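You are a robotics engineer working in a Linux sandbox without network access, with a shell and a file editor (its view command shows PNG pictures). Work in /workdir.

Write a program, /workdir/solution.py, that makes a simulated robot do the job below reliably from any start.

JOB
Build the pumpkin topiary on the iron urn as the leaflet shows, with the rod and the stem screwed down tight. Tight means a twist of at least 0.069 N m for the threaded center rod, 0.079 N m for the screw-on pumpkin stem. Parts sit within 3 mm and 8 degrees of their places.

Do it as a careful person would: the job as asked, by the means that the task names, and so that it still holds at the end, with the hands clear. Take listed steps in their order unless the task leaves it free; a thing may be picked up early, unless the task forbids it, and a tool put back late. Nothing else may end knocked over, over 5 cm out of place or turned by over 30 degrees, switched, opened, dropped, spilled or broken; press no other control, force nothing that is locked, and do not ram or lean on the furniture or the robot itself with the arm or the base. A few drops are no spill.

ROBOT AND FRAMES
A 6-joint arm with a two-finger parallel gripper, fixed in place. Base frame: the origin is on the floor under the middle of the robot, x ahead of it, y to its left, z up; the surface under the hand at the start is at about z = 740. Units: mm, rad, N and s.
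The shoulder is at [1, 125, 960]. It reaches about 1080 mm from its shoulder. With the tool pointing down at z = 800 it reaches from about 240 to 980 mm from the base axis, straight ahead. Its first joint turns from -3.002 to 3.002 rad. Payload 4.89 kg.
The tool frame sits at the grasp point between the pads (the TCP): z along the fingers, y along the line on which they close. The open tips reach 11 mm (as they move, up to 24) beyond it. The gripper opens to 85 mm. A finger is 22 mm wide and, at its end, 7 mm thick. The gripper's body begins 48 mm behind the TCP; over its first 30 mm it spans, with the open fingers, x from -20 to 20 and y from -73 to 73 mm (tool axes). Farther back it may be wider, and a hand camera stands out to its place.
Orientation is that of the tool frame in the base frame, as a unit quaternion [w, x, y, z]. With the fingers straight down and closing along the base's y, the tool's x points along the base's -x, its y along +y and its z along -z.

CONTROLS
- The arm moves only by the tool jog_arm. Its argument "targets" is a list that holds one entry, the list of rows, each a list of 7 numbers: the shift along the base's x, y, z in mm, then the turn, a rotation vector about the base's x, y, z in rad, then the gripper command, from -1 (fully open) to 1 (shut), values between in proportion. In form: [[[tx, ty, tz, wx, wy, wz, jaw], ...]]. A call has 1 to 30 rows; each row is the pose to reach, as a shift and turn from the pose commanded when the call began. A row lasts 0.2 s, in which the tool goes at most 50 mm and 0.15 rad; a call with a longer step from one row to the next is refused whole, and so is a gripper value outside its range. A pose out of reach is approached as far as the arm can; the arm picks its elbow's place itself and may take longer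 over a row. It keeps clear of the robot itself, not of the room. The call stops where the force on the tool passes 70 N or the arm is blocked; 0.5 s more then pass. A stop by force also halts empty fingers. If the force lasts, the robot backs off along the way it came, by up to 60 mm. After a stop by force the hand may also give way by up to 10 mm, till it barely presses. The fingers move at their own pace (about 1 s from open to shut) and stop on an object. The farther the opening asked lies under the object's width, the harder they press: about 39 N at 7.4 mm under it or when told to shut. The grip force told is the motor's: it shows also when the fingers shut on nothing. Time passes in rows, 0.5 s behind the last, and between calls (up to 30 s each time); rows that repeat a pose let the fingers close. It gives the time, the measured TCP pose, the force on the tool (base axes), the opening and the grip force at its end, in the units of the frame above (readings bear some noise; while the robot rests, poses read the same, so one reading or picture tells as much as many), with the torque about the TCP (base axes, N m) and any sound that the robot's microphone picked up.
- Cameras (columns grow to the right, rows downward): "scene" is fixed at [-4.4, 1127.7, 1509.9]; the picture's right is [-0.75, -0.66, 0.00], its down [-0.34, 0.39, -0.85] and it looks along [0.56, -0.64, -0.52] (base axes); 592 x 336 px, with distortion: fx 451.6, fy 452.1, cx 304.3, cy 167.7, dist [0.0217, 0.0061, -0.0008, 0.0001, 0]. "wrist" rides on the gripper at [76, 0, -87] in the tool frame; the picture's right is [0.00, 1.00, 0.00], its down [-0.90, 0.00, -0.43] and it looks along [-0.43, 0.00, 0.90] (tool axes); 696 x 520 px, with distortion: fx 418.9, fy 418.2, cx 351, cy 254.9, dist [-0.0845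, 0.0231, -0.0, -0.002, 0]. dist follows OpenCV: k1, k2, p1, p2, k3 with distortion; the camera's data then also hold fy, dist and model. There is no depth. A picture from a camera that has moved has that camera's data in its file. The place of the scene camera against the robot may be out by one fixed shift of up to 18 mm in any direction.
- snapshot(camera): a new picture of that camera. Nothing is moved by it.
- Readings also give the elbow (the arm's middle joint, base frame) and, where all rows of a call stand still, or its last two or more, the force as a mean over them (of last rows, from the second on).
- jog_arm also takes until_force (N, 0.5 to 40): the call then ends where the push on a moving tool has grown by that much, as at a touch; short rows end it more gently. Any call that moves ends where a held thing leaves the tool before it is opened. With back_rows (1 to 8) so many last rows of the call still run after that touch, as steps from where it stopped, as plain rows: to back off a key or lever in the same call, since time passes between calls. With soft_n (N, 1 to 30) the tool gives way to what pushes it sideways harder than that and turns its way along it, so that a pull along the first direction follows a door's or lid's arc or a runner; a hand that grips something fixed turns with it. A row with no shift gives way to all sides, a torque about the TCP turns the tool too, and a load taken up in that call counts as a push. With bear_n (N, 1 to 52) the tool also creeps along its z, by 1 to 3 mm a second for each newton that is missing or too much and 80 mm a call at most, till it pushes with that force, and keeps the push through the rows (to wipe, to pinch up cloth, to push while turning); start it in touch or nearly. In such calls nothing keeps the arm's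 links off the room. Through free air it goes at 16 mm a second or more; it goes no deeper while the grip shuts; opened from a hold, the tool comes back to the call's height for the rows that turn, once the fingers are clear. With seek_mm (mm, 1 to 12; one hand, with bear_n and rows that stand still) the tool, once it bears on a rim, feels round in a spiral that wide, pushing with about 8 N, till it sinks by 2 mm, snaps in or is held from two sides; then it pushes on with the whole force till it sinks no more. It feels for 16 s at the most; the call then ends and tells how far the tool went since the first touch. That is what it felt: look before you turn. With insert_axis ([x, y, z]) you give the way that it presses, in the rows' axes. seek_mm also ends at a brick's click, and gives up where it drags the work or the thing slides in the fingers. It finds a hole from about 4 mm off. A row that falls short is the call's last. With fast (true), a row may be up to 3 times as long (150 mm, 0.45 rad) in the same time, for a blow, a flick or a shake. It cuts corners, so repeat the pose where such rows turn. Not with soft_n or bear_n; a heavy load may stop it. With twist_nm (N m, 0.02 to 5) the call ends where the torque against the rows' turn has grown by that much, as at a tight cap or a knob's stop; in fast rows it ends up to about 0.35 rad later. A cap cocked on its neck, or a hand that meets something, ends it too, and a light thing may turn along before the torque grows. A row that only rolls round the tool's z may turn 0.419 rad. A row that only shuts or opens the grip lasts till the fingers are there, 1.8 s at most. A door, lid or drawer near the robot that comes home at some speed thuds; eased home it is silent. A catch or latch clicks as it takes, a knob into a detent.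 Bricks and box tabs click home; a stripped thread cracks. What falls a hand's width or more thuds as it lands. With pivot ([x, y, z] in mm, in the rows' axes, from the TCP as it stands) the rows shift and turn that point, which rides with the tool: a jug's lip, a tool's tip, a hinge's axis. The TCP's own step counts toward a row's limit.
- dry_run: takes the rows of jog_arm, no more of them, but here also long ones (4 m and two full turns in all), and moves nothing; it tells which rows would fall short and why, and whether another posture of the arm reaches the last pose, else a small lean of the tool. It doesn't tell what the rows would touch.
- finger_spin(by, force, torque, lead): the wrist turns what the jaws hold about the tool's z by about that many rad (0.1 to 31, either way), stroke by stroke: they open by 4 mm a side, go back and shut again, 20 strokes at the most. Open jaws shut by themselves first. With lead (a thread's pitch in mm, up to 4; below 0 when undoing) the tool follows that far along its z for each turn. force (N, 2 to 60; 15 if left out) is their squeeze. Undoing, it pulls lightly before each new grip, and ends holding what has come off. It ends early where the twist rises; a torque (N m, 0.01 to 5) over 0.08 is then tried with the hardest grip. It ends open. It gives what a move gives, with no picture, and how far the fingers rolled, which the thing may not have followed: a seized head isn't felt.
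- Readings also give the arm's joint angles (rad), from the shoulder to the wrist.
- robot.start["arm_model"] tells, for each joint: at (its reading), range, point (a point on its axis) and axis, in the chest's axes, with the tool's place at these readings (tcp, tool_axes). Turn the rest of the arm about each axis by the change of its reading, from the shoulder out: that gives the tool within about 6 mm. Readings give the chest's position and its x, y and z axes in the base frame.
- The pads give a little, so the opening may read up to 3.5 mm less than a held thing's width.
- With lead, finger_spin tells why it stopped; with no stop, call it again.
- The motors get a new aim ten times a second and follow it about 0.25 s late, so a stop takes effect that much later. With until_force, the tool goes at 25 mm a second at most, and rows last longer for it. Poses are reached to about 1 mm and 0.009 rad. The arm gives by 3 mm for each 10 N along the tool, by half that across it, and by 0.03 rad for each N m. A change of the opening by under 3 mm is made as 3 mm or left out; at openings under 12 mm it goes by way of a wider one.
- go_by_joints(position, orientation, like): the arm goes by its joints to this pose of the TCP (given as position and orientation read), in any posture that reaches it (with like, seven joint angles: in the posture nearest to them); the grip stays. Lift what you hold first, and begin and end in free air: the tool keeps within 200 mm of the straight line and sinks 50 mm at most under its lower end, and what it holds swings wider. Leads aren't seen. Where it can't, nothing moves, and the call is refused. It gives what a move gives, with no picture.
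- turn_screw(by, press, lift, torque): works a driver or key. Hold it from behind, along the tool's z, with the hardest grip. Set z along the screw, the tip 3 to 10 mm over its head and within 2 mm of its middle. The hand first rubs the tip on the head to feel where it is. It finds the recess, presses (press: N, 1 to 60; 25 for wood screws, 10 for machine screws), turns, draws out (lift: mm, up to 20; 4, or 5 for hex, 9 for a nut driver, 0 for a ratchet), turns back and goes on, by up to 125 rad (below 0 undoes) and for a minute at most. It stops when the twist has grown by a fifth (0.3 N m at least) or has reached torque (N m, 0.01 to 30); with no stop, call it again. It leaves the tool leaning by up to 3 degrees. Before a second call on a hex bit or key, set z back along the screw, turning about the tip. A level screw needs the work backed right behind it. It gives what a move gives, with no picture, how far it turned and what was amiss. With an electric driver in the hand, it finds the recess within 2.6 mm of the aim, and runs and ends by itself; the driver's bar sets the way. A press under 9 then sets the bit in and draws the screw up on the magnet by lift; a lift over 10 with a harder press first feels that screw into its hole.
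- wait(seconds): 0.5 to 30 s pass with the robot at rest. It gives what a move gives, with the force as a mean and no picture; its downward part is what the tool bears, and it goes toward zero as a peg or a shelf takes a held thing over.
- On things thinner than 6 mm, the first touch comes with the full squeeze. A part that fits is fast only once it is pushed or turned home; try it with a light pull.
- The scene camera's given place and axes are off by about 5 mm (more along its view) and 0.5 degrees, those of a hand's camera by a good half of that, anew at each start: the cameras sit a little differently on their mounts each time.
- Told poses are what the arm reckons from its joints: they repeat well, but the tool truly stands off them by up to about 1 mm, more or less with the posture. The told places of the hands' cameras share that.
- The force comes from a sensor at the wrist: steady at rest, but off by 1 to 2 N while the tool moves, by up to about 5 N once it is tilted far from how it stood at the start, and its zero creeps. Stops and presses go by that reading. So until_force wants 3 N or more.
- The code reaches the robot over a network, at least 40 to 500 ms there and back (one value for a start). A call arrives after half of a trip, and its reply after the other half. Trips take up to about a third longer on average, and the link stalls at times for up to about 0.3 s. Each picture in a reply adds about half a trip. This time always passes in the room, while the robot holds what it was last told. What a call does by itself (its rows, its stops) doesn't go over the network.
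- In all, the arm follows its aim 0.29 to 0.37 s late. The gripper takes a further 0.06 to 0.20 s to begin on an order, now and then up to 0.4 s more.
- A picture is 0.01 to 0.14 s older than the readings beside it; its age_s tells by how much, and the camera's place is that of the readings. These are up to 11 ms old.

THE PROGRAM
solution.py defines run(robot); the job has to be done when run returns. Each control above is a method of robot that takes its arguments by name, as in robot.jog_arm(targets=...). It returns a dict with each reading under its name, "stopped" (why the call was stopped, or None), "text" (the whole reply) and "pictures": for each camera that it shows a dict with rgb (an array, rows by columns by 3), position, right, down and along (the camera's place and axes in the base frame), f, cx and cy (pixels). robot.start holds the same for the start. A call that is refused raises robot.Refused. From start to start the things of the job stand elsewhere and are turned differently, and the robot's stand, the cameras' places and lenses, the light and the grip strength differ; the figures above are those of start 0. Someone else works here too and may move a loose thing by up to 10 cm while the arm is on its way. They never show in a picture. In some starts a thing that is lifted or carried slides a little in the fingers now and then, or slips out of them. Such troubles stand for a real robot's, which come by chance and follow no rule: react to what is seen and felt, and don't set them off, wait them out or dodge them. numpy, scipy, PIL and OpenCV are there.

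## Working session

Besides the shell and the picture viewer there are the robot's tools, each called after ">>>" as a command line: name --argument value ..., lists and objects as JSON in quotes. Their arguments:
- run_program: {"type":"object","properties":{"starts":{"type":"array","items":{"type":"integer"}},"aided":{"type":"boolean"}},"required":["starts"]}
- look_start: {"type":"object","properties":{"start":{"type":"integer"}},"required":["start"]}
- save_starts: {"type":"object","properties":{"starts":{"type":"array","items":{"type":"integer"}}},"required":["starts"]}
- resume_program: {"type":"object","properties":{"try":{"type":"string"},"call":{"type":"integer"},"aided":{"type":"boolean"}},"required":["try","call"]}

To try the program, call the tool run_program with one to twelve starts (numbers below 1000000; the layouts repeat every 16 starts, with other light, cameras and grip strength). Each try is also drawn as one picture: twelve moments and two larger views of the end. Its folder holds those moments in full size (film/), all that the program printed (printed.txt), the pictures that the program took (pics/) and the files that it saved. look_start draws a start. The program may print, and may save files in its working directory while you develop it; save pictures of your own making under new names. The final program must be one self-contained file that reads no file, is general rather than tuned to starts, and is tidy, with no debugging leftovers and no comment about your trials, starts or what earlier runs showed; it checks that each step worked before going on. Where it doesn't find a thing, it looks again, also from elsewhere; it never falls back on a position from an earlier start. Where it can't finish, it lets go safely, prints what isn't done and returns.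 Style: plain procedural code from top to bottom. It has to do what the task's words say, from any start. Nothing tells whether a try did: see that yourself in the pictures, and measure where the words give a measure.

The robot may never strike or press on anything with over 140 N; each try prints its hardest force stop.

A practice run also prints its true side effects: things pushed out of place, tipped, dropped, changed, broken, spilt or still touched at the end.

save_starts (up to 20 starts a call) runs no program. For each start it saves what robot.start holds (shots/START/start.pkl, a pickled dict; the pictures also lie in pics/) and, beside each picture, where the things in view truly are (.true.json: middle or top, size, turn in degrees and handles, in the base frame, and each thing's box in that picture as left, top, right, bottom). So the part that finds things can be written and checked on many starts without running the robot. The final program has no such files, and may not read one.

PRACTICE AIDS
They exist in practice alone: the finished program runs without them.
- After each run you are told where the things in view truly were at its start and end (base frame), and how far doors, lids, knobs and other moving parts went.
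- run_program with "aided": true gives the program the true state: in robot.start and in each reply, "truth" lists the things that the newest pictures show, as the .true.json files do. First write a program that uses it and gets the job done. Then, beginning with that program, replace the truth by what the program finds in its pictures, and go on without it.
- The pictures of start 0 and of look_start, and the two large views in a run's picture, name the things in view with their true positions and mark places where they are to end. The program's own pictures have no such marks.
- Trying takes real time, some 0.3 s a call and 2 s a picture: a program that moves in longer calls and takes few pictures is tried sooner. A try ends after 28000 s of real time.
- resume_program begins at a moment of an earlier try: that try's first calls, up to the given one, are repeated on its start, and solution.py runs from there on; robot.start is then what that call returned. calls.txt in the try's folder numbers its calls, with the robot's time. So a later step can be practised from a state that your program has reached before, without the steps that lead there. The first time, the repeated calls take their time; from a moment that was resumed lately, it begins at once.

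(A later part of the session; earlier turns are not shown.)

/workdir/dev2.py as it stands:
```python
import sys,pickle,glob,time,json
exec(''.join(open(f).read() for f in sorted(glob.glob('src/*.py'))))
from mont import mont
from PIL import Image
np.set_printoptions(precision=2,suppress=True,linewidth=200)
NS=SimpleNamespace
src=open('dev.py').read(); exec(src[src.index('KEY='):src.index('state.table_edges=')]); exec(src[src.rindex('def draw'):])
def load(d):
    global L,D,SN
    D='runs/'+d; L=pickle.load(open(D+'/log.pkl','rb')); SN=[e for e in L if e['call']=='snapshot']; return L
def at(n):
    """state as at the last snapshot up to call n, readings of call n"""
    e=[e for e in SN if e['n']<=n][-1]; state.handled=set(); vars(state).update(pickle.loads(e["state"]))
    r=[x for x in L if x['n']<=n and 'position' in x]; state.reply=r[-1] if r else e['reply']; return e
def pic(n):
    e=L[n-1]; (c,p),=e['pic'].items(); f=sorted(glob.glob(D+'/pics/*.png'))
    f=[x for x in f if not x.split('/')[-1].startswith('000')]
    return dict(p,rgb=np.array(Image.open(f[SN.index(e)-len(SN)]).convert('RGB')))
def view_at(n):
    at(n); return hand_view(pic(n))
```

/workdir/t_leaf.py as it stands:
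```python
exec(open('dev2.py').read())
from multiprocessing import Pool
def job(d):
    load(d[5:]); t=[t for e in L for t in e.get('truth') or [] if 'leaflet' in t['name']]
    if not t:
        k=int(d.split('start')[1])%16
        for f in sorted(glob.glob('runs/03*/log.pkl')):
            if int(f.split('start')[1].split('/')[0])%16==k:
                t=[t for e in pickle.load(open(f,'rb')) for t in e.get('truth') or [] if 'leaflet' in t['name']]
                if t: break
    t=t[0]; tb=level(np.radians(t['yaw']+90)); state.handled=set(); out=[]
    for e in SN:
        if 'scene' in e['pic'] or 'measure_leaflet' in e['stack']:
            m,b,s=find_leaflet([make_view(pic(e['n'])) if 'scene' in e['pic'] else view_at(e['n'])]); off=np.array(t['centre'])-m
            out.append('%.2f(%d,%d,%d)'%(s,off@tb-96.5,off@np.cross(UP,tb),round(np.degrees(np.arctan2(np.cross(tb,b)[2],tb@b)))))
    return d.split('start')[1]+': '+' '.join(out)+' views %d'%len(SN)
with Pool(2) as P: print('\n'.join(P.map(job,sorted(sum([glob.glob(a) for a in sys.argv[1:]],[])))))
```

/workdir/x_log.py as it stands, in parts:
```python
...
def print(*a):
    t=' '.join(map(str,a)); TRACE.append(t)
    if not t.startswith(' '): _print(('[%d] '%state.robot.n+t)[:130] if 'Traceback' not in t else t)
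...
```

```bash
cd /workdir && cat src/60_build.py; cat x_log.py
```

```text
# ---------------------------------------------------------------- building

TIGHT = {"rod": 0.069, "stem": 0.079}
SPARE_TWIST = 0.045  # aimed for on top of that
FREE_TWIST = 0.04  # a thread that still runs takes less
CREEP_STEP = 0.04
THREAD_LENGTH, PITCH = 6.0, 1.0
FIRST_TURN = 0.9  # made in the grip in which the part was set on its thread


def carry_over(name):
    """Carries the held part to just over the tip that it goes onto; gives the tool's rotation."""
    def mounting():
        R = choose_mounting(name, state.held)
        if R is None:
            raise Setback(f"the {NAME[name]} can't be mounted in this grip")
        return R

    tilt = np.clip(upright_tilt(state.held.axis), -0.3, 0.55)
    check_hold(look_at_urn(heading_of(np.cross(mounting()[:, 1], -UP)), tilt))
    R = mounting()
    travel(mounting_places(name, state.held, R)[2], R)
    for count in range(4):
        shift = check_hold(look())
        R = stand_up(state.held, R)
        if line(mounting_places(name, state.held, R)[1], R, step=4, until_force=6):
            raise Setback("the hand met something over the urn")
        if shift < 1.2:
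            break
    return R


def sink_to(z, R, step, spread):
    """Lowers the tool, going on from where it has been pushed aside; where it sticks, feels round that far."""
    stuck_at, offsets = None, []
    for _ in range(30):
        p = tool_pose()[0]
        if p[2] < z + 2 or not line(p + (z - p[2]) * UP, R, step=step, until_force=5):
            return True
        check_grip(state.held.name)
        if stuck_at is None or tool_pose()[0][2] < stuck_at[2] - 2:
            stuck_at = tool_pose()[0]
            push = heading_of(state.reply["contact_force"] - state.held.free_force)
            offsets = [np.zeros(3), *(spread * level(push + np.radians([0, 60, -60, 120, -120, 180])))]
        if not offsets:
            break
        offset = offsets.pop(0)
        if offset.any():
            line(stuck_at + offset + 3 * UP, R, step=1, until_force=5)
    return False


def note_mounted(name):
    state.mounted.append(name)
    state.turned = 0.0
    note(name, pose_at(seat_of(name)))


def note_if_on_rod(view, name):
    """Notes the part as mounted if the view from above shows its colour all round the rod."""
    radius, height = SIZE[name]
    ring = seat_of(name) + height * UP + np.linspace(12, 0.75 * radius, 4)[:, None, None] * CIRCLE
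    if np.mean(sample(likeness(view, name), to_pixels(view, ring)) > 0.5) > 0.6:
        note_mounted(name)


def thread_on(name):
    """Lowers a pumpkin or collar down the rod onto its seat."""
    R = carry_over(name)
    seat, over, above = mounting_places(name, state.held, R)
    state.held.free_force = np.array(state.reply["contact_force"])
    if not (sink_to(over[2] - HOVER - 20, R, 2.5, 2.0) and sink_to(seat[2] + 9, R, 5, 0.7)
            and line(tool_pose()[0] - 17 * UP, R, step=1.5, until_force=4)):
        line(tool_pose()[0] * [1, 1, 0] + above[2] * UP, R, step=5, until_force=8)
        raise Setback(f"the {NAME[name]} did not go down the rod onto its seat")
    release()
    line(above, R)
    view = look()
    note_if_on_rod(view, name)
    if name not in state.mounted:
        raise Setback(f"the {NAME[name]} is not on the rod")
    find_urn(view)


def arc(axis, angle, pitch=0.0, step=0.135):
    """Tool poses for a clockwise turn about an upright axis, from where the tool is."""
    p, R = tool_pose()
    angles = np.linspace(0, angle, 2 + int(abs(angle) / step))[1:]
    return [(axis + turn @ (p - axis) - pitch * a / (2 * np.pi) * UP, turn @ R)
            for a, turn in zip(angles, turn_matrix(np.outer(-angles, UP)))]


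def set_on_thread(name):
    """Sets the rod or the stem on its stud, proves the hold by a light pull and starts the thread."""
    R = carry_over(name)
    over = mounting_places(name, state.held, R)[1]
    for offset in (*np.zeros((2, 3)), *(2.8 * level(heading_of(R[:, 0]) + np.radians([0, 180, 60, 240, 120, 300])))):
        line(over + offset - (HOVER - 4) * UP, R, step=2, until_force=5)
        line(over + offset - (HOVER + 9) * UP, R, step=1, until_force=4)
        line(tool_pose()[0] - 4 * UP, R, step=0.7, until_force=5)
        pulled = line(tool_pose()[0] + 5 * UP, R, step=0.7, until_force=4)
        check_grip(name)
        if pulled:
            break
    else:
        line(over, R)
        raise Setback(f"the {NAME[name]} did not take the thread")
    poses = arc(held_pose().foot, FIRST_TURN, PITCH)
    q, slack = inverse(*map(np.array, zip(*poses)))
    free = (slack > 0) & (clearance(q, hand_balls(GRIP[name][0]), ["urn", *state.mounted]) > 5)
    follow(poses[:np.cumprod(free).sum()])
    release()
    note_mounted(name)
    state.turned = FIRST_TURN
    rise(55)


def choose_stroke(name, pose):
    """The heading and tilt in which to grip the part, and how far the hand can turn from there."""
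    options = []
    for tilt in np.radians([0, -6, -12, -20, -30, 12, 30]):
        R = lean(HEADINGS, tilt)
        p, hand = grip_place(name, pose, R), hand_balls(GRIP[name][0] + 16)
        free = rate_poses([p, p - THREAD_LENGTH * UP], R, hand, ["urn", *state.mounted])[0] > 5
        turns = free_turns(free) * (rate_poses([p + 45 * UP], R, hand, ["urn", *state.mounted])[0] > 5)
        options.append((turns.max() - 4 * abs(tilt), HEADINGS[np.argmax(turns)], tilt, turns.max()))
    _, heading, tilt, sweep = max(options)
    if sweep < 0.5:
        raise Setback(f"no room to turn the {NAME[name]}")
    return heading, tilt, sweep


def twist():
    return state.reply["ft_torque"][2]


def creep(name, axis, room, at_rest):
    """Turns on in small steps while there is a twist and it is short of the aim; gives the twist."""
    twists = [0.0] * 3
    for count in range(int(min(room, 0.9) / CREEP_STEP)):
        (to, _), = arc(axis, CREEP_STEP)
        send([(to - tool_pose()[0], -CREEP_STEP * UP)])
        twists.append(twist() - at_rest)
        recent = np.mean(twists[-3:])
        if recent > TIGHT[name] + SPARE_TWIST or (count > 2 and recent < FREE_TWIST):
            break
    return np.mean(twists[-3:])


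def screw_tight(name):
    """Screws the part down in strokes until its twist is well over what counts as tight."""
    width = GRIP[name][0] + 16
    set_jaws(width)
    for _ in range(3):
        raised = pose_at(seat_of(name) + (THREAD_LENGTH - PITCH * state.turned / (2 * np.pi)) * UP)
        heading, tilt, sweep = choose_stroke(name, raised)
        R = lean(heading, tilt)
        travel(grip_place(name, raised, R) + 45 * UP, R)
        if find_urn(look()) < 6:
            break
    axis = seat_of(name)

    def stroke_pose(angle):
        left = np.clip(THREAD_LENGTH - PITCH * state.turned / (2 * np.pi), 0, None)
        R = lean(heading - angle, tilt)
        return grip_place(name, pose_at(axis + left * UP), R), R

    def turn_to(angle, step, **options):
        angles = np.linspace(turn_made(), angle, 2 + int(abs(angle - turn_made()) / step))[1:]
        return follow([stroke_pose(a) for a in angles], **options)

    def turn_made():
        return (heading - heading_of(np.cross(tool_pose()[1][:, 1], -UP)) + 0.2) % (2 * np.pi) - 0.2

    if line(*stroke_pose(0), step=5, until_force=6):
        raise Setback(f"the hand met something on its way down to the {NAME[name]}")
    snug, twists, full_turn = False, [], 2 * np.pi * THREAD_LENGTH / PITCH
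    while state.turned < 2 * full_turn and len(twists) < 4 and max(twists, default=0) < TIGHT[name] + SPARE_TWIST:
        if turn_made() > sweep - 0.45:
            turn_to(0, 0.135)
        at_rest, begun = twist(), turn_made()
        set_jaws(0)
        check_grip(name)
        if snug:
            reached = creep(name, axis, sweep - begun, at_rest)
            snug = reached > FREE_TWIST
            twists = twists + [reached] if snug else []
        else:
            near_end = state.turned + sweep - begun > full_turn - 1.5
            snug = bool(turn_to(sweep, 0.09 if near_end else 0.135, twist_nm=0.06))
        state.turned += turn_made() - begun
        set_jaws(width)
    rise(60)
    if max(twists, default=0) < TIGHT[name] + SPARE_TWIST / 3:
        raise Setback(f"the {NAME[name]} does not get tight")
    if state.turned < 0.6 * full_turn:
        raise Setback(f"the {NAME[name]} jams before it is down")


def look_for_lost(name):
    """A part that has slipped over the urn may have come down in its place."""
    if name in STACK:
        note_if_on_rod(look_at_urn(tilt=np.radians(9)), name)
    elif name == "rod" and np.linalg.norm(locate(name).foot - seat_of(name)) < 4:
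        note_mounted(name)


def mount(name):
    if name not in state.things and not state.held:
        look_for_lost(name)
    if name not in state.mounted:
        if not state.held:
            fetch(name)
        if name in STACK:
            thread_on(name)
        else:
            set_on_thread(name)
    if name not in STACK:
        screw_tight(name)


def clear_the_way(name):
    """Moves the part now, should it be out of reach once the parts before it are mounted."""
    for _ in range(3):
        if can_take_in_turn(name, locate(name), False) or choose_grip(name, state.things[name], False) is None:
            return
        shift_part(name)


def recover():
    """After a setback: draws back, and sets down what has slid in the grip or failed in it before."""
    state.reply = state.robot.wait(seconds=1.5)
    if holds_something():
        rise(30)
    if holds_something():
        state.held.setbacks += 1
        if not in_grip(state.held.name) or state.held.setbacks > (3 if state.held.name == "rod" else 1):
            put_down()
    else:
        release()
        rise(LIFT)


def attempt(step, *arguments):
    """Does a step and tells whether it worked."""
    try:
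        step(*arguments)
    except (Setback, state.robot.Refused) as setback:
        print(f"setback: {setback}")
        return False
    return True


def persist(step, *arguments):
    """Does a step, tries it again after setbacks, and tells whether it worked in the end."""
    for _ in range(10):
        if attempt(step, *arguments):
            return True
        attempt(recover)
    return False


def begin(robot):
    picture = robot.start["pictures"]["wrist"]
    state.robot, state.reply, state.arm = robot, robot.start, read_arm(robot.start)
    state.jaw, state.held, state.leaflet, state.tint = -1.0, None, None, None
    state.things, state.mounted, state.handled = {}, [], set()
    state.random = np.random.default_rng(0)
    middles, radii = body_balls(joints()[None], present_hand())
    state.start_room = np.vstack([200 * CIRCLE, *(middles[0] + np.multiply.outer(CIRCLE[::6], radii + 20).swapaxes(1, 2))])[:, :2]
    state.table_map = np.zeros(GRID.shape[:2], bool)
    view = make_view(picture)
    state.mount = np.concatenate([(view.place - tool_pose()[0]) @ view.axes, np.zeros(3)])


def run(robot):
    begin(robot)
    to_do = list(PARTS)
    if persist(survey) and persist(calibrate):
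        for name in PARTS[1:]:
            persist(clear_the_way, name)
        while to_do and persist(mount, to_do[0]):
            to_do.pop(0)
    if state.held:
        attempt(put_down)
    rise(100)
    if to_do:
        print("not done:", ", ".join(NAME[name] for name in to_do))


# ================= development only
import pickle, traceback
LOG=[]
TRACE=[]
_print=print
def print(*a):
    t=' '.join(map(str,a)); TRACE.append(t)
    if not t.startswith(' '): _print(('[%d] '%state.robot.n+t)[:130] if 'Traceback' not in t else t)
KEY={'urn':'cast','holder':'holder','rod':'threaded','orange':'orange','green':'green','white':'white','red':'red leaf','blue':'blue','stem':'stem'}
np.set_printoptions(precision=2,suppress=True,linewidth=200)
class Spy:
    def __init__(s,r): s.r=r; s.start=r.start; s.Refused=r.Refused; s.n=0; s.truth=None
    def __getattr__(s,name):
        f=getattr(s.r,name)
        def g(**k):
            r=f(**k); s.n+=1; s.truth=r.get('truth')
            e={a:b for a,b in r.items() if a not in('pictures','text')}; e['call']=name; e['n']=s.n; e['opts']={a:b for a,b in k.items() if a!='targets'}
            if name=='snapshot':
                e['pic']={c:{a:b for a,b in p.items() if a!='rgb'} for c,p in r['pictures'].items()}
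                e['state']=pickle.dumps({a:b for a,b in vars(state).items() if a not in('robot','table_map','paper_map','reply')})
                e['reply']={a:b for a,b in state.reply.items() if a not in('pictures','text','truth')}
                e['stack']=[x.name for x in traceback.extract_stack()[-5:-1]]
            elif r.get('stopped'): print('      [%d] t%.0f'%(s.n,r['t']),r['stopped'].replace('the force on the tool changed by as much as was asked','TOUCH').split(';')[0][:110],r['position'],'F',r['contact_force'],'T',r['ft_torque'][2])
            if r.get('sound') or 'sound' in r.get('text',''): print('      [%d] SOUND'%s.n,[l for l in r['text'].split('\n') if 'sound' in l])
            LOG.append(e); return r
        return g
def tru(name):
    for t in state.robot.truth or []:
        if KEY[name] in t['name']: return t
def vs(name,pose):
    t=tru(name)
    return '' if not t or pose is None else 'err %s tilt %s'%(middle_of(name,pose)-t['centre'],t['tilt'])
def wrap(fname,post):
    f=globals()[fname]
    def g(*a,**k):
        try: r=f(*a,**k)
        except Exception as e:
            print('  [%d] %s raised %r'%(state.robot.n,fname,e)); raise
        print('  [%d] t%.0f %s'%(state.robot.n,state.reply['t'],fname),str(post(r,*a)).replace('np.float64','').replace('array','')); return r
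    globals()[fname]=g
def hd(R): return 'None' if R is None else 'h%.0f t%.0f'%(np.degrees(heading_of(np.cross(R[:,1],-UP))),np.degrees(np.arctan2(R[2,0],-R[2,2])))
wrap('survey',lambda r:{n:p.foot.round().tolist() for n,p in state.things.items()}|{'leaflet':state.leaflet})
wrap('search',lambda r,names,near:(names,near))
wrap('calibrate',lambda r:(state.mount,state.things['urn'].foot,vs('urn',state.things['urn'])))
wrap('take',lambda r,n,R:(n,r,hd(R),state.reply['opening'],state.held and (state.held.foot,state.held.axis)))
wrap('check_hold',lambda r,v:(round(r,1),state.held.foot-state.held.taken.foot,state.held.axis,vs(state.held.name,held_pose())))
wrap('find_urn',lambda r,v:(round(r,1),state.things['urn'].foot,vs('urn',state.things['urn'])))
wrap('sight_again',lambda r,n:(n,r and (middle_of(n,r),r.axis,getattr(r,'match',None),vs(n,r))))
wrap('pull_clear',lambda r,n:n)
wrap('put_down',lambda r:hd(tool_pose()[1]))
wrap('carry_over',lambda r,n:(n,hd(r)))
wrap('choose_stroke',lambda r,n,p:np.degrees(r))
wrap('creep',lambda r,n,ax,room,rest:(round(state.turned,2),rest,r))
wrap('mount',lambda r,n:(n,getattr(state,'turned',0),'=========='))
_rel=release
def release():
    if state.held and 'urn' in state.things: print('     foot over seat',held_pose().foot-seat_of(state.held.name))
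    _rel()
_run=run
def run(robot):
    try: _run(Spy(robot))
    except Exception: print(traceback.format_exc())
    finally: pickle.dump(LOG,open('log.pkl','wb')); open('trace.txt','w').write('\n'.join(TRACE)+'\n')
wrap('sight_fallen_rod',lambda r,v:(len(v),r and (middle_of('rod',r),r.axis,np.float64(getattr(r,'match',0)),vs('rod',r))))
```

```bash
cd /workdir && cut -c1-200 runs/038_start89/trace.txt | head -170
```

```text
  [10] t20 search (['urn', 'holder', 'rod', 'stem', 'orange', 'green', 'white', 'red', 'blue'], ([745.38, 437.92, 740.  ]))
  [10] t20 survey {'urn': [756.0, 548.0, 740.0], 'orange': [867.0, 629.0, 740.0], 'green': [735.0, 341.0, 740.0], 'white': [907.0, 398.0, 740.0], 'red': [616.0, 613.0, 740.0], 'blue': [561.0, 467.0, 7
  [25] t48 calibrate (([   2.26,  -29.93, -110.34,   -0.05,   -0.59,    0.08]), ([755.31, 548.48, 740.  ]), 'err [ 0.31 -0.52  0.  ] tilt 0')
  [28] t54 sight_again ('rod', (([868.66, 282.29, 815.5 ]), ([0., 0., 1.]), (0.9174311926605505), 'err [-0.34 -0.71  0.5 ] tilt 0'))
  [32] t63 take ('rod', True, 'h-110 t10', 12.0, (([-18.96,  -0.  , 114.05]), ([ 0.18,  0.  , -0.98])))
  [35] t70 find_urn ((1.1), ([754.91, 548.86, 740.  ]), 'err [-0.09 -0.14  0.  ] tilt 0')
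  [35] t70 check_hold ((0.9), ([-0.21, -0.4 , -0.76]), ([ 0.18,  0.01, -0.98]), 'err [-0.19 -1.16  0.57] tilt 2')
  [37] t72 check_hold ((0.6), ([-0.5 , -0.4 , -0.25]), ([ 0.18,  0.01, -0.98]), 'err [-0.05 -0.57  0.47] tilt 1')
  [38] t74 carry_over ('rod', 'h5 t10')
      [40] t78 stopped in row 8: TOUCH [753.5, 548.0, 933.7] F [-0.9, -3.5, 1.4] T 0.01
      [41] t80 stopped in row 7: TOUCH [753.5, 548.0, 933.7] F [-0.2, -0.9, 1.4] T 0.0
      [42] t82 stopped in row 5: TOUCH [753.6, 548.1, 933.7] F [-0.3, -0.2, 1.4] T -0.01
     foot over seat [-0.46 -0.8   6.36]
  [46] t88 choose_stroke [300.  -6. 190.]
  [48] t91 find_urn ((0.4), ([754.95, 549.06, 740.  ]), 'err [-0.05  0.06  0.  ] tilt 0')
      [87] t205 stopped in row 11: the torque grew by the amount asked [755.5, 548.8, 930.7] F [1.4, -0.6, 1.4] T 0.0
  [93] t212 creep ((22.12), 0.0, (0.006666666666666667))
      [126] t315 stopped in row 3: the torque grew by the amount asked [754.4, 552.6, 927.2] F [2.8, 3.3, 0.3] T -0.03
  [135] t327 creep ((37.51), 0.01, (0.12666666666666668))
  [137] t331 mount ('rod', (37.78681677280904), '==========')
  [140] t336 sight_again ('orange', (([868.15, 633.61, 762.  ]), ([0., 0., 1.]), (1.0), 'err [2.15 3.61 0.  ] tilt 0'))
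  [144] t345 take ('orange', True, 'h-110 t-35', 57.2, (([11.82,  0.  , 24.95]), ([-0.58, -0.  , -0.82])))
      [149] t361 stopped in row 12: TOUCH [673.1, 442.1, 767.5] F [0.5, -0.4, 0.6] T 0.03
     foot over seat [ -85.18 -103.48  -71.68]
  [151] t364 put_down h-45 t-35
  [155] t373 sight_again ('orange', (([672.93, 442.68, 762.  ]), ([0., 0., 1.]), (0.975), 'err [-0.07 -0.32  0.  ] tilt 0'))
  [159] t382 take ('orange', True, 'h145 t57', 57.6, (([-18.95,   0.  ,  18.19]), ([ 0.84,  0.  , -0.54])))
  [161] t386 find_urn ((4.0), ([757.52, 546.05, 740.  ]), 'err [-0.48  0.05  0.  ] tilt 0')
  [161] t386 check_hold ((1.4), ([ 1.03,  0.57, -0.79]), ([ 0.83,  0.  , -0.55]), 'err [ 0.04 -0.64  1.27] tilt 27')
  [163] t389 check_hold ((0.0), ([ 1.05,  0.61, -0.81]), ([ 0.83,  0.  , -0.55]), 'err [ 0.65 -1.07  1.19] tilt 1')
  [164] t392 carry_over ('orange', 'h85 t56')
      [168] t404 stopped in row 8: TOUCH [757.9, 540.8, 837.9] F [0.3, 0.0, 1.6] T -0.08
     foot over seat [ 1.42 -0.7   1.38]
  [171] t408 find_urn ((0.9), ([757.84, 546.36, 740.  ]), 'err [-0.16  0.36  0.  ] tilt 0')
  [171] t408 mount ('orange', 0.0, '==========')
  [174] t412 sight_again ('green', (([734.02, 341.77, 744.5 ]), ([0., 0., 1.]), (1.0), 'err [ 0.02 -0.23  0.5 ] tilt 0'))
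  [178] t420 take ('green', True, 'h95 t41', 57.2, (([-12.35,   0.  ,  20.94]), ([ 0.66, -0.  , -0.75])))
  [180] t422 find_urn ((0.6), ([757.66, 546.15, 740.  ]), 'err [-0.34  0.15  0.  ] tilt 0')
  [180] t422 check_hold ((0.3), ([ 0.01,  0.26, -0.03]), ([ 0.66, -0.  , -0.76]), 'err [ 0.43 -0.27 -0.06] tilt 11')
  [182] t425 check_hold ((0.0), ([ 0.03,  0.25, -0.03]), ([ 0.66, -0.  , -0.76]), 'err [ 1.04 -0.81  0.14] tilt 0')
  [183] t428 carry_over ('green', 'h75 t41')
      [186] t437 stopped in row 10: TOUCH [757.0, 541.4, 880.1] F [-0.3, 0.6, 1.6] T -0.04
     foot over seat [ 0.79 -0.55  0.24]
  [189] t441 find_urn ((0.4), ([757.82, 546.26, 740.  ]), 'err [-0.18  0.26  0.  ] tilt 0')
  [189] t441 mount ('green', 0.0, '==========')
  [194] t453 sight_again ('white', (([906.06, 398.4 , 759.  ]), ([0., 0., 1.]), (1.0), 'err [ 0.06 -0.6   0.  ] tilt 0'))
  [198] t462 take ('white', True, 'h-25 t41', 49.2, (([-13.04,   0.  ,  22.74]), ([ 0.66,  0.  , -0.75])))
  [201] t469 find_urn ((0.6), ([757.93, 546.55, 740.  ]), 'err [-0.07  0.55  0.  ] tilt 0')
  [201] t469 check_hold ((0.9), ([ 0.24,  0.4 , -0.74]), ([ 0.66,  0.  , -0.75]), 'err [-0.48 -1.27  0.27] tilt 11')
  [203] t471 check_hold ((0.2), ([ 0.41,  0.38, -0.65]), ([ 0.66,  0.01, -0.75]), 'err [-0.12 -1.72  0.28] tilt 0')
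  [204] t474 carry_over ('white', 'h-15 t41')
      [205] t477 stopped in row 13: TOUCH [753.5, 548.3, 964.3] F [0.2, -1.4, 0.9] T -0.04
      [206] t478 stopped in row 3: TOUCH [753.6, 548.0, 963.8] F [0.2, -1.0, 0.6] T -0.02
      [210] t488 stopped in row 9: TOUCH [753.2, 547.0, 890.6] F [0.1, 0.0, 1.2] T -0.02
     foot over seat [ 0.03 -1.4   0.68]
  [213] t491 find_urn ((1.1), ([758.48, 546.61, 740.  ]), 'err [0.48 0.61 0.  ] tilt 0')
  [213] t491 mount ('white', 0.0, '==========')
  [216] t495 sight_again ('red', (([615.08, 614.15, 744.5 ]), ([0., 0., 1.]), (1.0), 'err [0.08 0.15 0.5 ] tilt 0'))
  [220] t503 take ('red', True, 'h-25 t41', 51.2, (([-12.73,   0.  ,  21.8 ]), ([ 0.66,  0.  , -0.75])))
  [222] t506 find_urn ((0.2), ([758.4 , 546.58, 740.  ]), 'err [0.4  0.58 0.  ] tilt 0')
  [222] t506 check_hold ((0.6), ([0.45, 0.35, 0.07]), ([ 0.65, -0.  , -0.76]), 'err [-0.03 -1.02  0.74] tilt 11')
  [224] t508 check_hold ((0.1), ([ 0.49,  0.32, -0.05]), ([ 0.65, -0.  , -0.76]), 'err [ 0.46 -1.15  0.63] tilt 0')
  [225] t511 carry_over ('red', 'h-15 t41')
      [226] t514 stopped in row 14: TOUCH [753.7, 547.2, 963.2] F [0.4, -0.2, 0.3] T -0.01
      [229] t520 stopped in row 9: TOUCH [754.0, 547.1, 928.2] F [1.1, 0.8, 1.5] T -0.12
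     foot over seat [ 0.37 -1.02  0.75]
  [232] t523 find_urn ((0.8), ([758.77, 546.42, 740.  ]), 'err [0.77 0.42 0.  ] tilt 0')
  [232] t523 mount ('red', 0.0, '==========')
  [235] t528 sight_again ('blue', (([560.84, 468.28, 756.  ]), ([0., 0., 1.]), (1.0), 'err [-0.16 -0.72  0.  ] tilt 0'))
  [239] t536 take ('blue', True, 'h-65 t41', 42.0, (([-12.41,   0.  ,  23.95]), ([ 0.66,  0.  , -0.75])))
  [241] t540 find_urn ((0.7), ([758.45, 546.52, 740.  ]), 'err [0.45 0.52 0.  ] tilt 0')
  [241] t540 check_hold ((1.4), ([ 1.03,  0.64, -0.65]), ([ 0.65,  0.  , -0.76]), 'err [ 0.45 -1.32  1.34] tilt 11')
  [243] t542 check_hold ((0.5), ([ 0.53,  0.62, -0.85]), ([ 0.65,  0.  , -0.76]), 'err [ 0.43 -1.84  1.25] tilt 1')
  [244] t545 carry_over ('blue', 'h-15 t41')
      [245] t548 stopped in row 13: TOUCH [752.5, 548.3, 965.7] F [-0.4, -0.1, 1.0] T -0.07
      [246] t549 stopped in row 3: TOUCH [752.5, 548.1, 965.3] F [0.4, -0.3, 0.7] T -0.06
      [248] t553 stopped in row 3: TOUCH [752.4, 550.2, 967.4] F [0.0, -2.5, 1.4] T -0.07
      [250] t556 stopped in row 4: TOUCH [750.2, 549.0, 968.2] F [1.3, -0.1, 1.8] T -0.02
      [252] t559 stopped in row 4: TOUCH [753.5, 549.2, 966.5] F [-0.6, -0.3, 1.6] T -0.02
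      [254] t562 stopped in row 5: TOUCH [751.7, 546.9, 965.1] F [1.2, 0.3, 0.8] T -0.06
      [256] t566 stopped in row 5: TOUCH [753.7, 547.9, 963.3] F [-0.2, -2.2, -0.7] T -0.07
      [257] t568 stopped in row 4: TOUCH [753.7, 547.5, 960.1] F [-0.4, -0.8, 0.8] T 0.01
      [259] t572 stopped in row 10: TOUCH [753.4, 547.6, 938.3] F [-0.2, 0.6, 1.9] T -0.06
     foot over seat [ 0.59 -1.2   1.04]
  [262] t575 find_urn ((0.7), ([758.79, 546.4 , 740.  ]), 'err [0.79 0.4  0.  ] tilt 0')
  [262] t575 mount ('blue', 0.0, '==========')
  [266] t584 sight_again ('stem', (([620.67, 347.27, 750.1 ]), ([-0.85,  0.51, -0.14]), (1.0), 'err [ 2.67 -0.73  0.1 ] tilt 98'))
  [270] t593 take ('stem', True, 'h149 t-42', 17.2, (([-14.98,  -0.  ,  33.99]), ([ 0.83, -0.  , -0.56])))
  [274] t604 find_urn ((1.0), ([758.34, 546.66, 740.  ]), 'err [0.34 0.66 0.  ] tilt 0')
  [274] t604 check_hold ((0.6), ([-0.55,  0.23, -0.25]), ([ 0.83,  0.01, -0.56]), 'err [ 0.22 -0.52 -1.19] tilt 25')
  [276] t607 check_hold ((0.4), ([-0.27,  0.26, -0.53]), ([ 0.82,  0.01, -0.57]), 'err [ 0.49 -0.99 -0.96] tilt 1')
  [277] t610 carry_over ('stem', 'h0 t56')
      [279] t614 stopped in row 9: TOUCH [740.0, 547.4, 983.7] F [-0.3, 0.2, 2.0] T 0.0
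      [280] t616 stopped in row 6: TOUCH [739.6, 547.2, 983.6] F [-0.5, 0.2, 2.2] T -0.02
      [283] t622 stopped in row 10: TOUCH [739.9, 545.6, 982.6] F [0.0, -0.9, 2.1] T -0.12
      [284] t624 stopped in row 6: TOUCH [739.8, 545.6, 982.5] F [-0.2, -0.6, 2.3] T -0.13
      [285] t626 stopped in row 7: TOUCH [740.0, 546.1, 983.0] F [-0.7, 0.9, 1.5] T -0.11
     foot over seat [ 0.2  -0.98  7.2 ]
  [289] t632 choose_stroke [280. -12. 140.]
  [291] t636 find_urn ((0.5), ([758.46, 546.86, 740.  ]), 'err [0.46 0.86 0.  ] tilt 0')
      [312] t689 stopped in row 3: the torque grew by the amount asked [758.0, 546.2, 985.9] F [0.4, 1.0, 0.8] T 0.0
  [318] t696 creep ((8.37), 0.01, (0.0))
      [321] t701 stopped in row 4: the torque grew by the amount asked [758.2, 546.1, 986.0] F [1.4, 0.3, 0.2] T -0.01
  [327] t708 creep ((8.72), 0.0, (0.02))
      [342] t748 stopped in row 3: the torque grew by the amount asked [757.9, 545.3, 984.8] F [3.9, -0.5, 0.5] T -0.02
  [349] t760 creep ((15.29), -0.02, (0.02333333333333333))
      [352] t764 stopped in row 3: the torque grew by the amount asked [757.9, 544.7, 985.0] F [0.1, -0.8, 0.3] T -0.01
  [358] t771 creep ((15.69), 0.02, (0.0033333333333333335))
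      [414] t920 stopped in row 6: the torque grew by the amount asked [758.0, 547.4, 981.3] F [3.1, 2.2, 1.3] T -0.01
  [438] t944 creep ((37.77), 0.01, (0.10333333333333335))
  [445] t952 creep ((38.65), 0.01, (0.14))
  [447] t956 mount ('stem', (38.83979155450121), '==========')
```

```bash
cd /workdir && python3 - <<'E'
import pickle,numpy as np
L=pickle.load(open('runs/038_start89/log.pkl','rb'))
from scipy.spatial.transform import Rotation as Ro
for e in L:
    if 120<=e['n']<=137 or 410<=e['n']<=447:
        if 'position' not in e: continue
        w,x,y,z=e['orientation'];R=Ro.from_quat([x,y,z,w]).as_matrix()
        tr=[t for t in (e.get('truth') or []) if 'cast' in t['name']]
        print(e['n'],e['call'],round(e['t']),e['position'],'h%.1f'%np.degrees(np.arctan2(R[1,1],R[0,1])),e['contact_force'],e['ft_torque'],e['opening'],(tr[0]['centre'],tr[0].get('turn')) if tr else '')
E
ls runs/038_start89
```

```text
120 jog_arm 302 [756.7, 547.2, 929.0] h45.6 [3.6, -6.8, 3.1] [-0.09, -0.09, 0.05] 12.0 ([754.0, 548.0, 782.0], None)
121 jog_arm 304 [756.6, 547.5, 929.0] h20.1 [4.4, -7.0, 4.5] [-0.17, 0.15, 0.03] 12.0 ([755.0, 548.0, 782.0], None)
122 jog_arm 306 [757.5, 545.4, 928.2] h20.0 [0.3, -0.3, 0.0] [0.04, 0.07, 0.0] 27.6 ([755.0, 547.0, 780.0], None)
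123 jog_arm 310 [751.6, 553.0, 926.8] h141.6 [-0.3, -0.1, 0.2] [-0.02, -0.02, 0.0] 27.6 ([755.0, 547.0, 780.0], None)
124 jog_arm 313 [753.3, 552.7, 927.0] h-150.1 [0.3, -0.2, 0.6] [0.0, 0.07, 0.0] 27.6 ([755.0, 547.0, 780.0], None)
125 jog_arm 314 [752.1, 552.0, 927.0] h-150.2 [-3.4, -3.9, 0.9] [0.0, 0.07, -0.02] 12.0 ([755.0, 547.0, 780.0], None)
126 jog_arm 315 [754.4, 552.6, 927.2] h-154.6 [2.8, 3.3, 0.3] [0.02, -0.01, -0.03] 12.0 ([757.0, 548.0, 780.0], None)
127 jog_arm 318 [754.5, 553.1, 927.2] h-154.6 [0.8, -0.3, 0.7] [0.01, 0.1, 0.01] 27.6 ([757.0, 548.0, 780.0], None)
128 jog_arm 320 [754.5, 553.0, 927.2] h-154.6 [1.0, -0.1, 0.8] [0.01, 0.12, 0.02] 12.0 ([757.0, 548.0, 780.0], None)
129 jog_arm 321 [754.7, 552.7, 927.3] h-156.5 [2.5, 3.3, 0.8] [0.21, -0.18, 0.08] 12.0 ([757.0, 548.0, 780.0], None)
130 jog_arm 322 [755.2, 552.7, 927.2] h-158.8 [4.2, 3.0, 0.6] [0.1, 0.03, 0.09] 12.0 ([757.0, 548.0, 780.0], None)
131 jog_arm 322 [755.6, 552.2, 927.2] h-161.2 [4.6, 3.3, 0.5] [0.03, 0.04, 0.08] 12.0 ([758.0, 547.0, 780.0], None)
132 jog_arm 324 [755.4, 551.9, 927.3] h-163.3 [4.4, 2.8, 0.6] [-0.02, -0.02, 0.11] 12.0 ([758.0, 547.0, 780.0], None)
133 jog_arm 325 [756.3, 551.9, 927.2] h-165.7 [5.7, 0.9, 0.0] [0.07, -0.09, 0.12] 12.0 ([758.0, 547.0, 780.0], None)
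134 jog_arm 326 [756.4, 552.0, 927.3] h-167.6 [5.6, 2.2, 0.5] [-0.07, -0.17, 0.14] 12.0 ([758.0, 547.0, 780.0], None)
135 jog_arm 327 [756.5, 551.4, 927.4] h-170.2 [5.8, 1.6, 0.1] [0.04, -0.21, 0.15] 12.0 ([758.0, 546.0, 780.0], None)
136 jog_arm 329 [757.4, 551.0, 927.3] h-170.2 [0.0, -0.1, 0.1] [-0.01, 0.01, 0.0] 27.6 ([758.0, 546.0, 780.0], None)
137 jog_arm 331 [754.6, 551.2, 987.2] h-170.6 [0.4, 0.6, -0.1] [-0.1, 0.06, 0.0] 27.6 ([758.0, 546.0, 780.0], None)
410 jog_arm 910 [758.6, 544.9, 982.7] h49.8 [0.7, -1.2, 0.5] [0.14, 0.13, 0.02] 32.4 ([758.0, 546.0, 780.0], None)
411 jog_arm 914 [756.4, 547.9, 980.3] h167.8 [0.3, -0.8, 0.4] [0.06, 0.06, -0.01] 32.4 ([758.0, 546.0, 780.0], None)
412 jog_arm 915 [757.2, 548.4, 979.8] h-170.0 [0.5, -0.9, 0.5] [0.08, 0.11, 0.01] 32.4 ([758.0, 546.0, 780.0], None)
413 jog_arm 917 [757.4, 548.2, 981.1] h-170.0 [-0.2, -0.8, 3.1] [0.1, 0.01, -0.01] 17.6 ([758.0, 546.0, 780.0], None)
414 jog_arm 920 [758.0, 547.4, 981.3] h164.4 [3.1, 2.2, 1.3] [0.07, 0.15, -0.01] 17.6 ([758.0, 546.0, 780.0], None)
415 jog_arm 922 [758.1, 546.3, 981.5] h164.4 [0.4, -0.9, 1.2] [0.05, 0.09, 0.01] 32.4 ([758.0, 546.0, 780.0], None)
416 jog_arm 923 [758.0, 546.4, 981.5] h164.5 [-0.2, -0.6, 1.3] [0.05, 0.11, 0.02] 17.6 ([758.0, 546.0, 780.0], None)
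417 jog_arm 924 [757.9, 546.4, 981.5] h161.9 [0.1, -0.3, 0.9] [0.0, 0.04, 0.04] 17.6 ([758.0, 546.0, 780.0], None)
418 jog_arm 925 [757.9, 546.4, 981.5] h159.8 [0.8, -0.6, 1.1] [0.0, 0.08, 0.07] 17.6 ([758.0, 546.0, 780.0], None)
419 jog_arm 926 [757.9, 546.4, 981.5] h157.4 [1.2, -1.0, 1.5] [0.05, 0.16, 0.05] 17.6 ([758.0, 546.0, 780.0], None)
420 jog_arm 927 [757.9, 546.4, 981.5] h155.4 [1.0, -0.7, 1.1] [0.0, 0.11, 0.06] 17.6 ([758.0, 546.0, 780.0], None)
421 jog_arm 928 [758.0, 546.3, 981.5] h152.9 [1.1, -0.7, 1.2] [0.04, 0.11, 0.09] 17.6 ([758.0, 546.0, 780.0], None)
422 jog_arm 929 [758.1, 546.3, 981.5] h150.5 [0.2, -1.0, 1.2] [0.08, 0.09, 0.06] 17.6 ([758.0, 546.0, 780.0], None)
423 jog_arm 930 [758.1, 546.3, 981.5] h148.4 [0.8, -0.4, 1.2] [-0.04, 0.1, 0.04] 17.6 ([758.0, 546.0, 780.0], None)
424 jog_arm 931 [758.2, 546.3, 981.5] h146.1 [0.7, -0.8, 1.2] [0.03, 0.08, 0.06] 17.6 ([758.0, 546.0, 780.0], None)
425 jog_arm 932 [758.2, 546.2, 981.5] h143.6 [0.5, -0.2, 1.7] [0.0, 0.06, 0.07] 17.6 ([758.0, 546.0, 780.0], None)
426 jog_arm 933 [758.3, 546.2, 981.5] h141.5 [0.6, -0.7, 1.8] [0.03, 0.07, 0.09] 17.6 ([758.0, 546.0, 780.0], None)
427 jog_arm 934 [758.3, 546.2, 981.5] h139.3 [0.8, -0.7, 1.8] [0.03, 0.11, 0.08] 17.6 ([758.0, 546.0, 780.0], None)
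428 jog_arm 935 [758.3, 546.2, 981.6] h136.8 [1.0, -0.7, 1.0] [0.01, 0.09, 0.08] 17.6 ([758.0, 546.0, 780.0], None)
429 jog_arm 936 [758.4, 546.1, 981.6] h134.8 [0.2, -1.2, 1.0] [0.07, 0.05, 0.05] 17.6 ([758.0, 546.0, 780.0], None)
430 jog_arm 937 [758.4, 546.2, 981.6] h132.3 [1.1, -0.6, 1.6] [0.0, 0.12, 0.08] 17.6 ([758.0, 546.0, 780.0], None)
431 jog_arm 938 [758.4, 546.2, 981.6] h130.0 [0.9, -1.1, 1.6] [0.01, 0.05, 0.1] 17.6 ([758.0, 546.0, 780.0], None)
432 jog_arm 939 [758.3, 546.1, 981.7] h127.9 [1.2, -1.1, 1.3] [0.03, 0.09, 0.1] 17.6 ([758.0, 546.0, 780.0], None)
433 jog_arm 940 [758.2, 546.0, 981.7] h125.5 [3.6, -0.2, 1.8] [0.07, 0.14, 0.14] 17.2 ([758.0, 546.0, 780.0], None)
434 jog_arm 940 [758.4, 546.0, 981.7] h123.4 [0.5, -1.2, 1.9] [0.05, 0.05, 0.12] 17.2 ([758.0, 546.0, 780.0], None)
435 jog_arm 942 [758.4, 546.0, 981.7] h121.0 [0.7, -1.2, 1.0] [0.06, 0.07, 0.11] 17.2 ([758.0, 546.0, 780.0], None)
436 jog_arm 942 [758.4, 545.8, 981.7] h118.5 [0.9, -0.9, 1.5] [0.09, 0.06, 0.13] 17.2 ([758.0, 546.0, 780.0], None)
437 jog_arm 943 [758.4, 545.8, 981.7] h116.6 [1.5, -0.5, 2.0] [-0.01, 0.25, 0.11] 17.2 ([758.0, 546.0, 780.0], None)
438 jog_arm 944 [758.3, 545.8, 981.8] h114.3 [1.2, -0.6, 1.9] [0.01, 0.11, 0.1] 17.2 ([758.0, 546.0, 780.0], None)
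439 jog_arm 946 [758.3, 545.8, 981.7] h113.8 [0.1, -0.9, 1.5] [0.07, 0.08, 0.01] 32.0 ([758.0, 546.0, 780.0], None)
440 jog_arm 948 [758.3, 545.5, 981.4] h113.8 [0.1, -1.1, 1.8] [0.08, 0.07, 0.05] 17.2 ([758.0, 546.0, 780.0], None)
441 jog_arm 949 [758.0, 545.4, 981.4] h112.0 [3.5, 0.0, 1.0] [0.03, 0.06, 0.13] 17.2 ([758.0, 546.0, 780.0], None)
442 jog_arm 950 [758.1, 545.5, 981.4] h109.6 [0.6, -0.5, 0.7] [-0.04, 0.06, 0.11] 17.2 ([758.0, 546.0, 780.0], None)
443 jog_arm 951 [757.9, 545.5, 981.4] h107.5 [3.2, -2.9, 1.5] [0.04, 0.05, 0.15] 17.2 ([758.0, 546.0, 780.0], None)
444 jog_arm 952 [757.9, 545.6, 981.4] h105.0 [3.5, -2.9, 1.9] [-0.02, 0.13, 0.14] 17.2 ([757.0, 546.0, 780.0], None)
445 jog_arm 952 [758.0, 545.4, 981.4] h102.7 [2.1, -1.0, 1.0] [0.01, 0.05, 0.16] 17.2 ([758.0, 546.0, 780.0], None)
446 jog_arm 954 [757.1, 546.5, 981.8] h102.6 [0.1, -0.9, 1.7] [0.08, 0.1, 0.02] 32.0 ([758.0, 546.0, 780.0], None)
447 jog_arm 956 [756.8, 546.5, 1040.9] h102.6 [0.7, -0.3, 1.5] [0.01, 0.18, 0.0] 32.0 ([758.0, 546.0, 780.0], None)
calls.txt
film
film.png
log.pkl
pics
printed.txt
solution.py
trace.txt
```

```bash
cd /workdir && cat > t_creep.py <<'E'
import pickle,numpy as np,glob,sys
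from scipy.spatial.transform import Rotation as Ro
for d in sorted(glob.glob(sys.argv[1])):
    try: L=pickle.load(open(d+'/log.pkl','rb'))
    except Exception: continue
    seq=[];prev=None
    out=[]
    for e in L:
        if 'position' not in e or e['call']!='jog_arm': continue
        w,x,y,z=e['orientation'];R=Ro.from_quat([x,y,z,w]).as_matrix()
        if prev is not None:
            rv=Ro.from_matrix(R@prev.T).as_rotvec()
            if -0.06<rv[2]<-0.02 and e['opening']<20 and not e['opts']: seq.append(e['ft_torque'][2])
            else:
                if len(seq)>1 and max(seq)>0.06: out.append(('rod ' if last_open<14 else 'stem')+' '+' '.join('%d'%round(100*s) for s in seq))
                seq=[]
        prev=R; last_open=e['opening']
    print(d[5:],' | '.join(out))
E
python3 t_creep.py 'runs/03[78]_*'
```

```text
037_start25 
037_start48 
037_start62 
037_start63 
037_start76 
037_start82 
037_start83 
037_start84 
037_start85 
037_start86 
037_start87 
037_start88 
038_start48 rod  10 12 12 14 | stem 12 12 11 13 14 15
038_start62 rod  11 13 13 13 13 13 17 | stem 8 11 11 11 12 11 12 12 14 13 14 14 14 15 18 17
038_start63 rod  7 8 10 12 | stem 7 8 7 9 7 8 9 9 9 9 8 9 9 13 11 11 12 14 14 13
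038_start82 rod  8 8 9 7 11 10 12 13 15 | stem 6 7 6 8 8 8 9 8 9 9 10 10 11 11 10 12 11 14 15
038_start83 rod  9 10 11 14 12 11 15 | stem 4 3 5 3 5 3 5 5 6 7 7 6 7 7 7 9 9 9 10 9 10 11 | stem 10 12 11
038_start84 rod  5 5 9 8 11 12 8 9 9 13 17 | stem 4 4 6 6 7 8 4 8 10 7 6 10 8 10 10 11 12
038_start85 rod  7 9 10 10 11 12 | stem 5 6 7 7 8 8 7 9 9 10 10 10 12
038_start86 rod  8 10 10 12 9 9 9 9 13 12 13 | stem 6 7 7 8 8 5 12 10 12 15 14 14 13 15 16
038_start87 rod  9 11 11 14 | stem 3 4 5 4 5 5 7 6 6 7 8 8 9 8 9 9 9 13 12 12 13 14
038_start88 rod  7 9 9 8 7 10 11 12 | stem 8 8 10 9 9 10 9 11 10 11 11 12 12 13 14 14
038_start89 rod  8 9 8 11 12 14 15 | stem 4 7 5 6 9 6 4 6 7 9 8 8 5 8 10 10 14 12 11 13 11 10 | stem 13 11 15 14 16
038_start92 rod  9 12 12 12 | stem 5 7 6 7 7 9 8 10 11 12 13 13
```

```bash
cd /workdir && cut -c1-220 runs/038_start48/trace.txt | grep -n -B8 -A14 "not between" ; python3 t_leaf.py 'runs/038_*'; awk 'length>120 {print FILENAME": "FNR": "length}' src/*.py
```

```text
32-  [136] t338 check_hold ((1.9), ([-0.76, -0.09,  1.77]), ([ 0.66,  0.  , -0.76]), 'err [ 0.43 -0.   -1.29] tilt 11')
33-  [138] t341 check_hold ((0.3), ([-0.96,  0.  ,  1.96]), ([ 0.66,  0.  , -0.76]), 'err [-0.4   0.45 -2.13] tilt 0')
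34-  [139] t343 carry_over ('green', 'h155 t41')
35-      [142] t354 stopped in row 12: TOUCH [659.1, 387.1, 880.6] F [1.6, -0.4, 0.8] T 0.02
36-     foot over seat [-0.21  0.41 -1.93]
37-  [145] t357 find_urn ((1.0), ([654.95, 388.91, 740.  ]), 'err [-0.05 -0.09  0.  ] tilt 0')
38-  [145] t357 mount ('green', 0.0, '==========')
39-  [149] t364 sight_again ('white', (([853.45,  76.86, 759.  ]), ([0., 0., 1.]), (0.8654853833425262), 'err [-0.55 -0.14  0.  ] tilt 0'))
40:  [152] take raised Setback('the white pumpkin is not between the pads')
41:  [152] mount raised Setback('the white pumpkin is not between the pads')
42:setback: the white pumpkin is not between the pads
43-  [158] t380 sight_again ('white', (([875.09,  24.1 , 759.  ]), ([0., 0., 1.]), (0.9972826086956521), 'err [-0.91  1.1   0.  ] tilt 0'))
44-  [158] t380 take ('white', False, 'h-110 t41', 72.0, None)
45-  [161] t384 sight_again ('white', (([875.54,  23.16, 759.  ]), ([0., 0., 1.]), (0.855994455994456), 'err [-0.46  0.16  0.  ] tilt 0'))
46-  [165] t392 take ('white', True, 'h-110 t41', 49.7, (([-12.46,  -0.  ,  22.54]), ([ 0.65, -0.  , -0.76])))
47-  [168] t399 find_urn ((1.2), ([655.39, 388.53, 740.  ]), 'err [ 0.39 -0.47  0.  ] tilt 0')
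48-  [168] t399 check_hold ((1.9), ([-1.2 ,  0.08,  1.53]), ([ 0.66, -0.  , -0.75]), 'err [-0.16  0.39 -2.22] tilt 11')
49-  [170] t402 check_hold ((0.1), ([-1.23,  0.12,  1.51]), ([ 0.66,  0.  , -0.75]), 'err [-0.35  0.08 -2.36] tilt 0')
50-  [171] t404 carry_over ('white', 'h155 t41')
51-      [174] t414 stopped in row 10: TOUCH [660.2, 386.3, 890.3] F [1.5, 0.2, 1.1] T 0.04
52-     foot over seat [-0.13  0.26 -1.82]
53-  [177] t418 find_urn ((1.1), ([654.94, 388.84, 740.  ]), 'err [-0.06 -0.16  0.  ] tilt 0')
54-  [177] t418 mount ('white', 0.0, '==========')
55-  [180] t423 sight_again ('red', (([815.42, 498.25, 744.5 ]), ([0., 0., 1.]), (1.0), 'err [-0.58  0.25  0.5 ] tilt 0'))
56-  [184] t432 take ('red', True, 'h110 t41', 51.3, (([-12.69,   0.  ,  22.12]), ([ 0.66, -0.  , -0.75])))
48: 0.95(17,-1,0) 0.90(-2,-1,0) views 41
62: 0.91(31,-3,0) 0.93(-4,-3,0) views 39
63: 0.89(34,-13,0) 0.91(-6,-7,-1) views 50
82: 0.94(-7,19,1) 0.86(-7,-3,0) views 67
83: 0.94(8,-10,-1) 0.89(-9,0,0) 0.93(8,-10,-1) views 54
84: 0.92(0,-25,0) 0.91(-4,0,0) views 43
85: 0.94(-1,-8,-1) 0.90(-1,1,-1) views 39
86: 0.93(6,3,0) 0.95(1,3,0) views 40
87: 0.95(-16,8,0) 0.91(-1,-1,0) views 39
88: 0.93(-5,1,-1) 0.91(-3,0,0) views 46
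89: 0.96(0,2,0) 0.88(0,2,0) views 40
92: 0.93(-1,20,1) 0.91(-3,-2,0) views 42
src/20_plan.py: 104: 124
src/38_look.py: 27: 129
src/38_look.py: 167: 122
src/38_look.py: 237: 128
src/39_rod.py: 29: 121
src/39_rod.py: 76: 121
src/50_handle.py: 240: 132
src/50_handle.py: 284: 133
src/60_build.py: 270: 130
```

```bash
cd /workdir && cat t_leaf.py; cat x_drop2.py; cat t_sum.py
```

```text
exec(open('dev2.py').read())
from multiprocessing import Pool
def job(d):
    load(d[5:]); t=[t for e in L for t in e.get('truth') or [] if 'leaflet' in t['name']]
    if not t:
        k=int(d.split('start')[1])%16
        for f in sorted(glob.glob('runs/03*/log.pkl')):
            if int(f.split('start')[1].split('/')[0])%16==k:
                t=[t for e in pickle.load(open(f,'rb')) for t in e.get('truth') or [] if 'leaflet' in t['name']]
                if t: break
    t=t[0]; tb=level(np.radians(t['yaw']+90)); state.handled=set(); out=[]
    for e in SN:
        if 'scene' in e['pic'] or 'measure_leaflet' in e['stack']:
            m,b,s=find_leaflet([make_view(pic(e['n'])) if 'scene' in e['pic'] else view_at(e['n'])]); off=np.array(t['centre'])-m
            out.append('%.2f(%d,%d,%d)'%(s,off@tb-96.5,off@np.cross(UP,tb),round(np.degrees(np.arctan2(np.cross(tb,b)[2],tb@b)))))
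    return d.split('start')[1]+': '+' '.join(out)+' views %d'%len(SN)
with Pool(2) as P: print('\n'.join(P.map(job,sorted(sum([glob.glob(a) for a in sys.argv[1:]],[])))))

# dev: repeated drops along real carry paths
_rng=np.random.default_rng(); _plan={'left':None}
_send=send
def send(rows,**o):
    if state.held and _plan['left'] is not None and not o:
        k=_plan['left']
        if k<=len(rows):
            _plan['left']=None
            jaw=float(np.clip(1-2*(GRIP[state.held.name][0]+25)/85.2,-1,1))
            t=[[*map(float,s),*map(float,w),jaw if i>=k-3 else 1.0] for i,(s,w) in enumerate(rows[:k])] or [[0,0,0,0,0,0,jaw]]
            state.robot.jog_arm(targets=[t+t[-1:]]); state.reply=state.robot.jog_arm(targets=[[[0,0,0,0,0,0,1.0]]])
            state.reply=state.robot.wait(seconds=2); look(); t=tru(state.held.name)
            print('  DROP',state.held.name,k,state.reply['position'],t and (t['centre'],t['tilt'],'from urn %.0f'%np.linalg.norm(np.subtract(t['centre'],state.things['urn'].foot)[:2]))); return 'dropped'
        _plan['left']-=len(rows)
    return _send(rows,**o)
def _get(name):
    if name not in state.things and not state.held: look_for_lost(name)
    if name not in state.mounted and not state.held: fetch(name)
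def _attempt(step,*a):
    try: step(*a)
    except (Setback,state.robot.Refused) as s:
        print((' ' if 'dropped' in str(s) else '')+f'setback: {s}'); return False
    return True
def _try(step,*a):
    for _ in range(3):
        if _attempt(step,*a): return True
        _attempt(recover)
    return False
def _cycle(name,home):
    R=choose_mounting(name,state.held)
    try: travel(home+65*UP-R@state.held.foot,R)
    except Setback: pass
    _plan['left']=int(_rng.choice([0,0,1,1,2,2,3,3,4,4,5,6,7,8,9,10,11,12]))
    carry_over(name)
def screw_tight(name): pass
def _run(robot):
    begin(robot); persist(survey); persist(calibrate)
    for name in PARTS[1:]: persist(clear_the_way,name)
    homes={n:on_table(state.things[n].foot) for n in PARTS}
    for name in PARTS:
        for k in range(COUNTS[name]):
            if not _try(_get,name): print('LOST',name); return
            if name in state.mounted: break
            if not _attempt(_cycle,name,homes[name]): _attempt(recover)
            _plan['left']=None
        if not any(COUNTS[n] for n in PARTS[PARTS.index(name)+1:]):
            print('END',_try(_get,name)); return
        if not _try(mount,name): print('LOST',name); return
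import sys,pickle,glob,re,numpy as np
Z={'orange':834,'green':860,'white':884,'red leaf':907,'blue':928,'stem':960,'threaded':882}
for d in sorted(glob.glob('runs/%s_*'%sys.argv[1]),key=lambda s:int(s.split('start')[1])):
    L=pickle.load(open(d+'/log.pkl','rb')); tr=open(d+'/trace.txt').read()
    T={}
    for e in L:
        for t in e.get('truth') or []: T[t['name']]=t
    u=[t for n,t in T.items() if 'urn' in n]
    s=''
    if u:
        u=u[0]
        for k,z in Z.items():
            t=[t for n,t in T.items() if k in n][0]; off=np.linalg.norm(np.subtract(t['centre'],[*u['centre'][:2],z]))
            if off>2.3 or t['tilt']>3: s+=' %s:off%.0f,tilt%d'%(k,off,t['tilt'])
    cr=[float(x) for x in re.findall(r'creep \(.*\(([-\d.e]+)\)\)',tr)]
    tu=re.findall(r"mount \('(?:rod|stem)', \(([\d.]+)",tr)
    print(d[5:],'t%.0f'%max(e.get('t',0) for e in L),'touch',tr.count('TOUCH'),'turned',['%.1f'%float(x) for x in tu],'creep',' '.join('%.2f'%c for c in cr if c>0.04),'| free',sum(c<=0.04 for c in cr),'putdown',tr.count('put_down h'),s)
```

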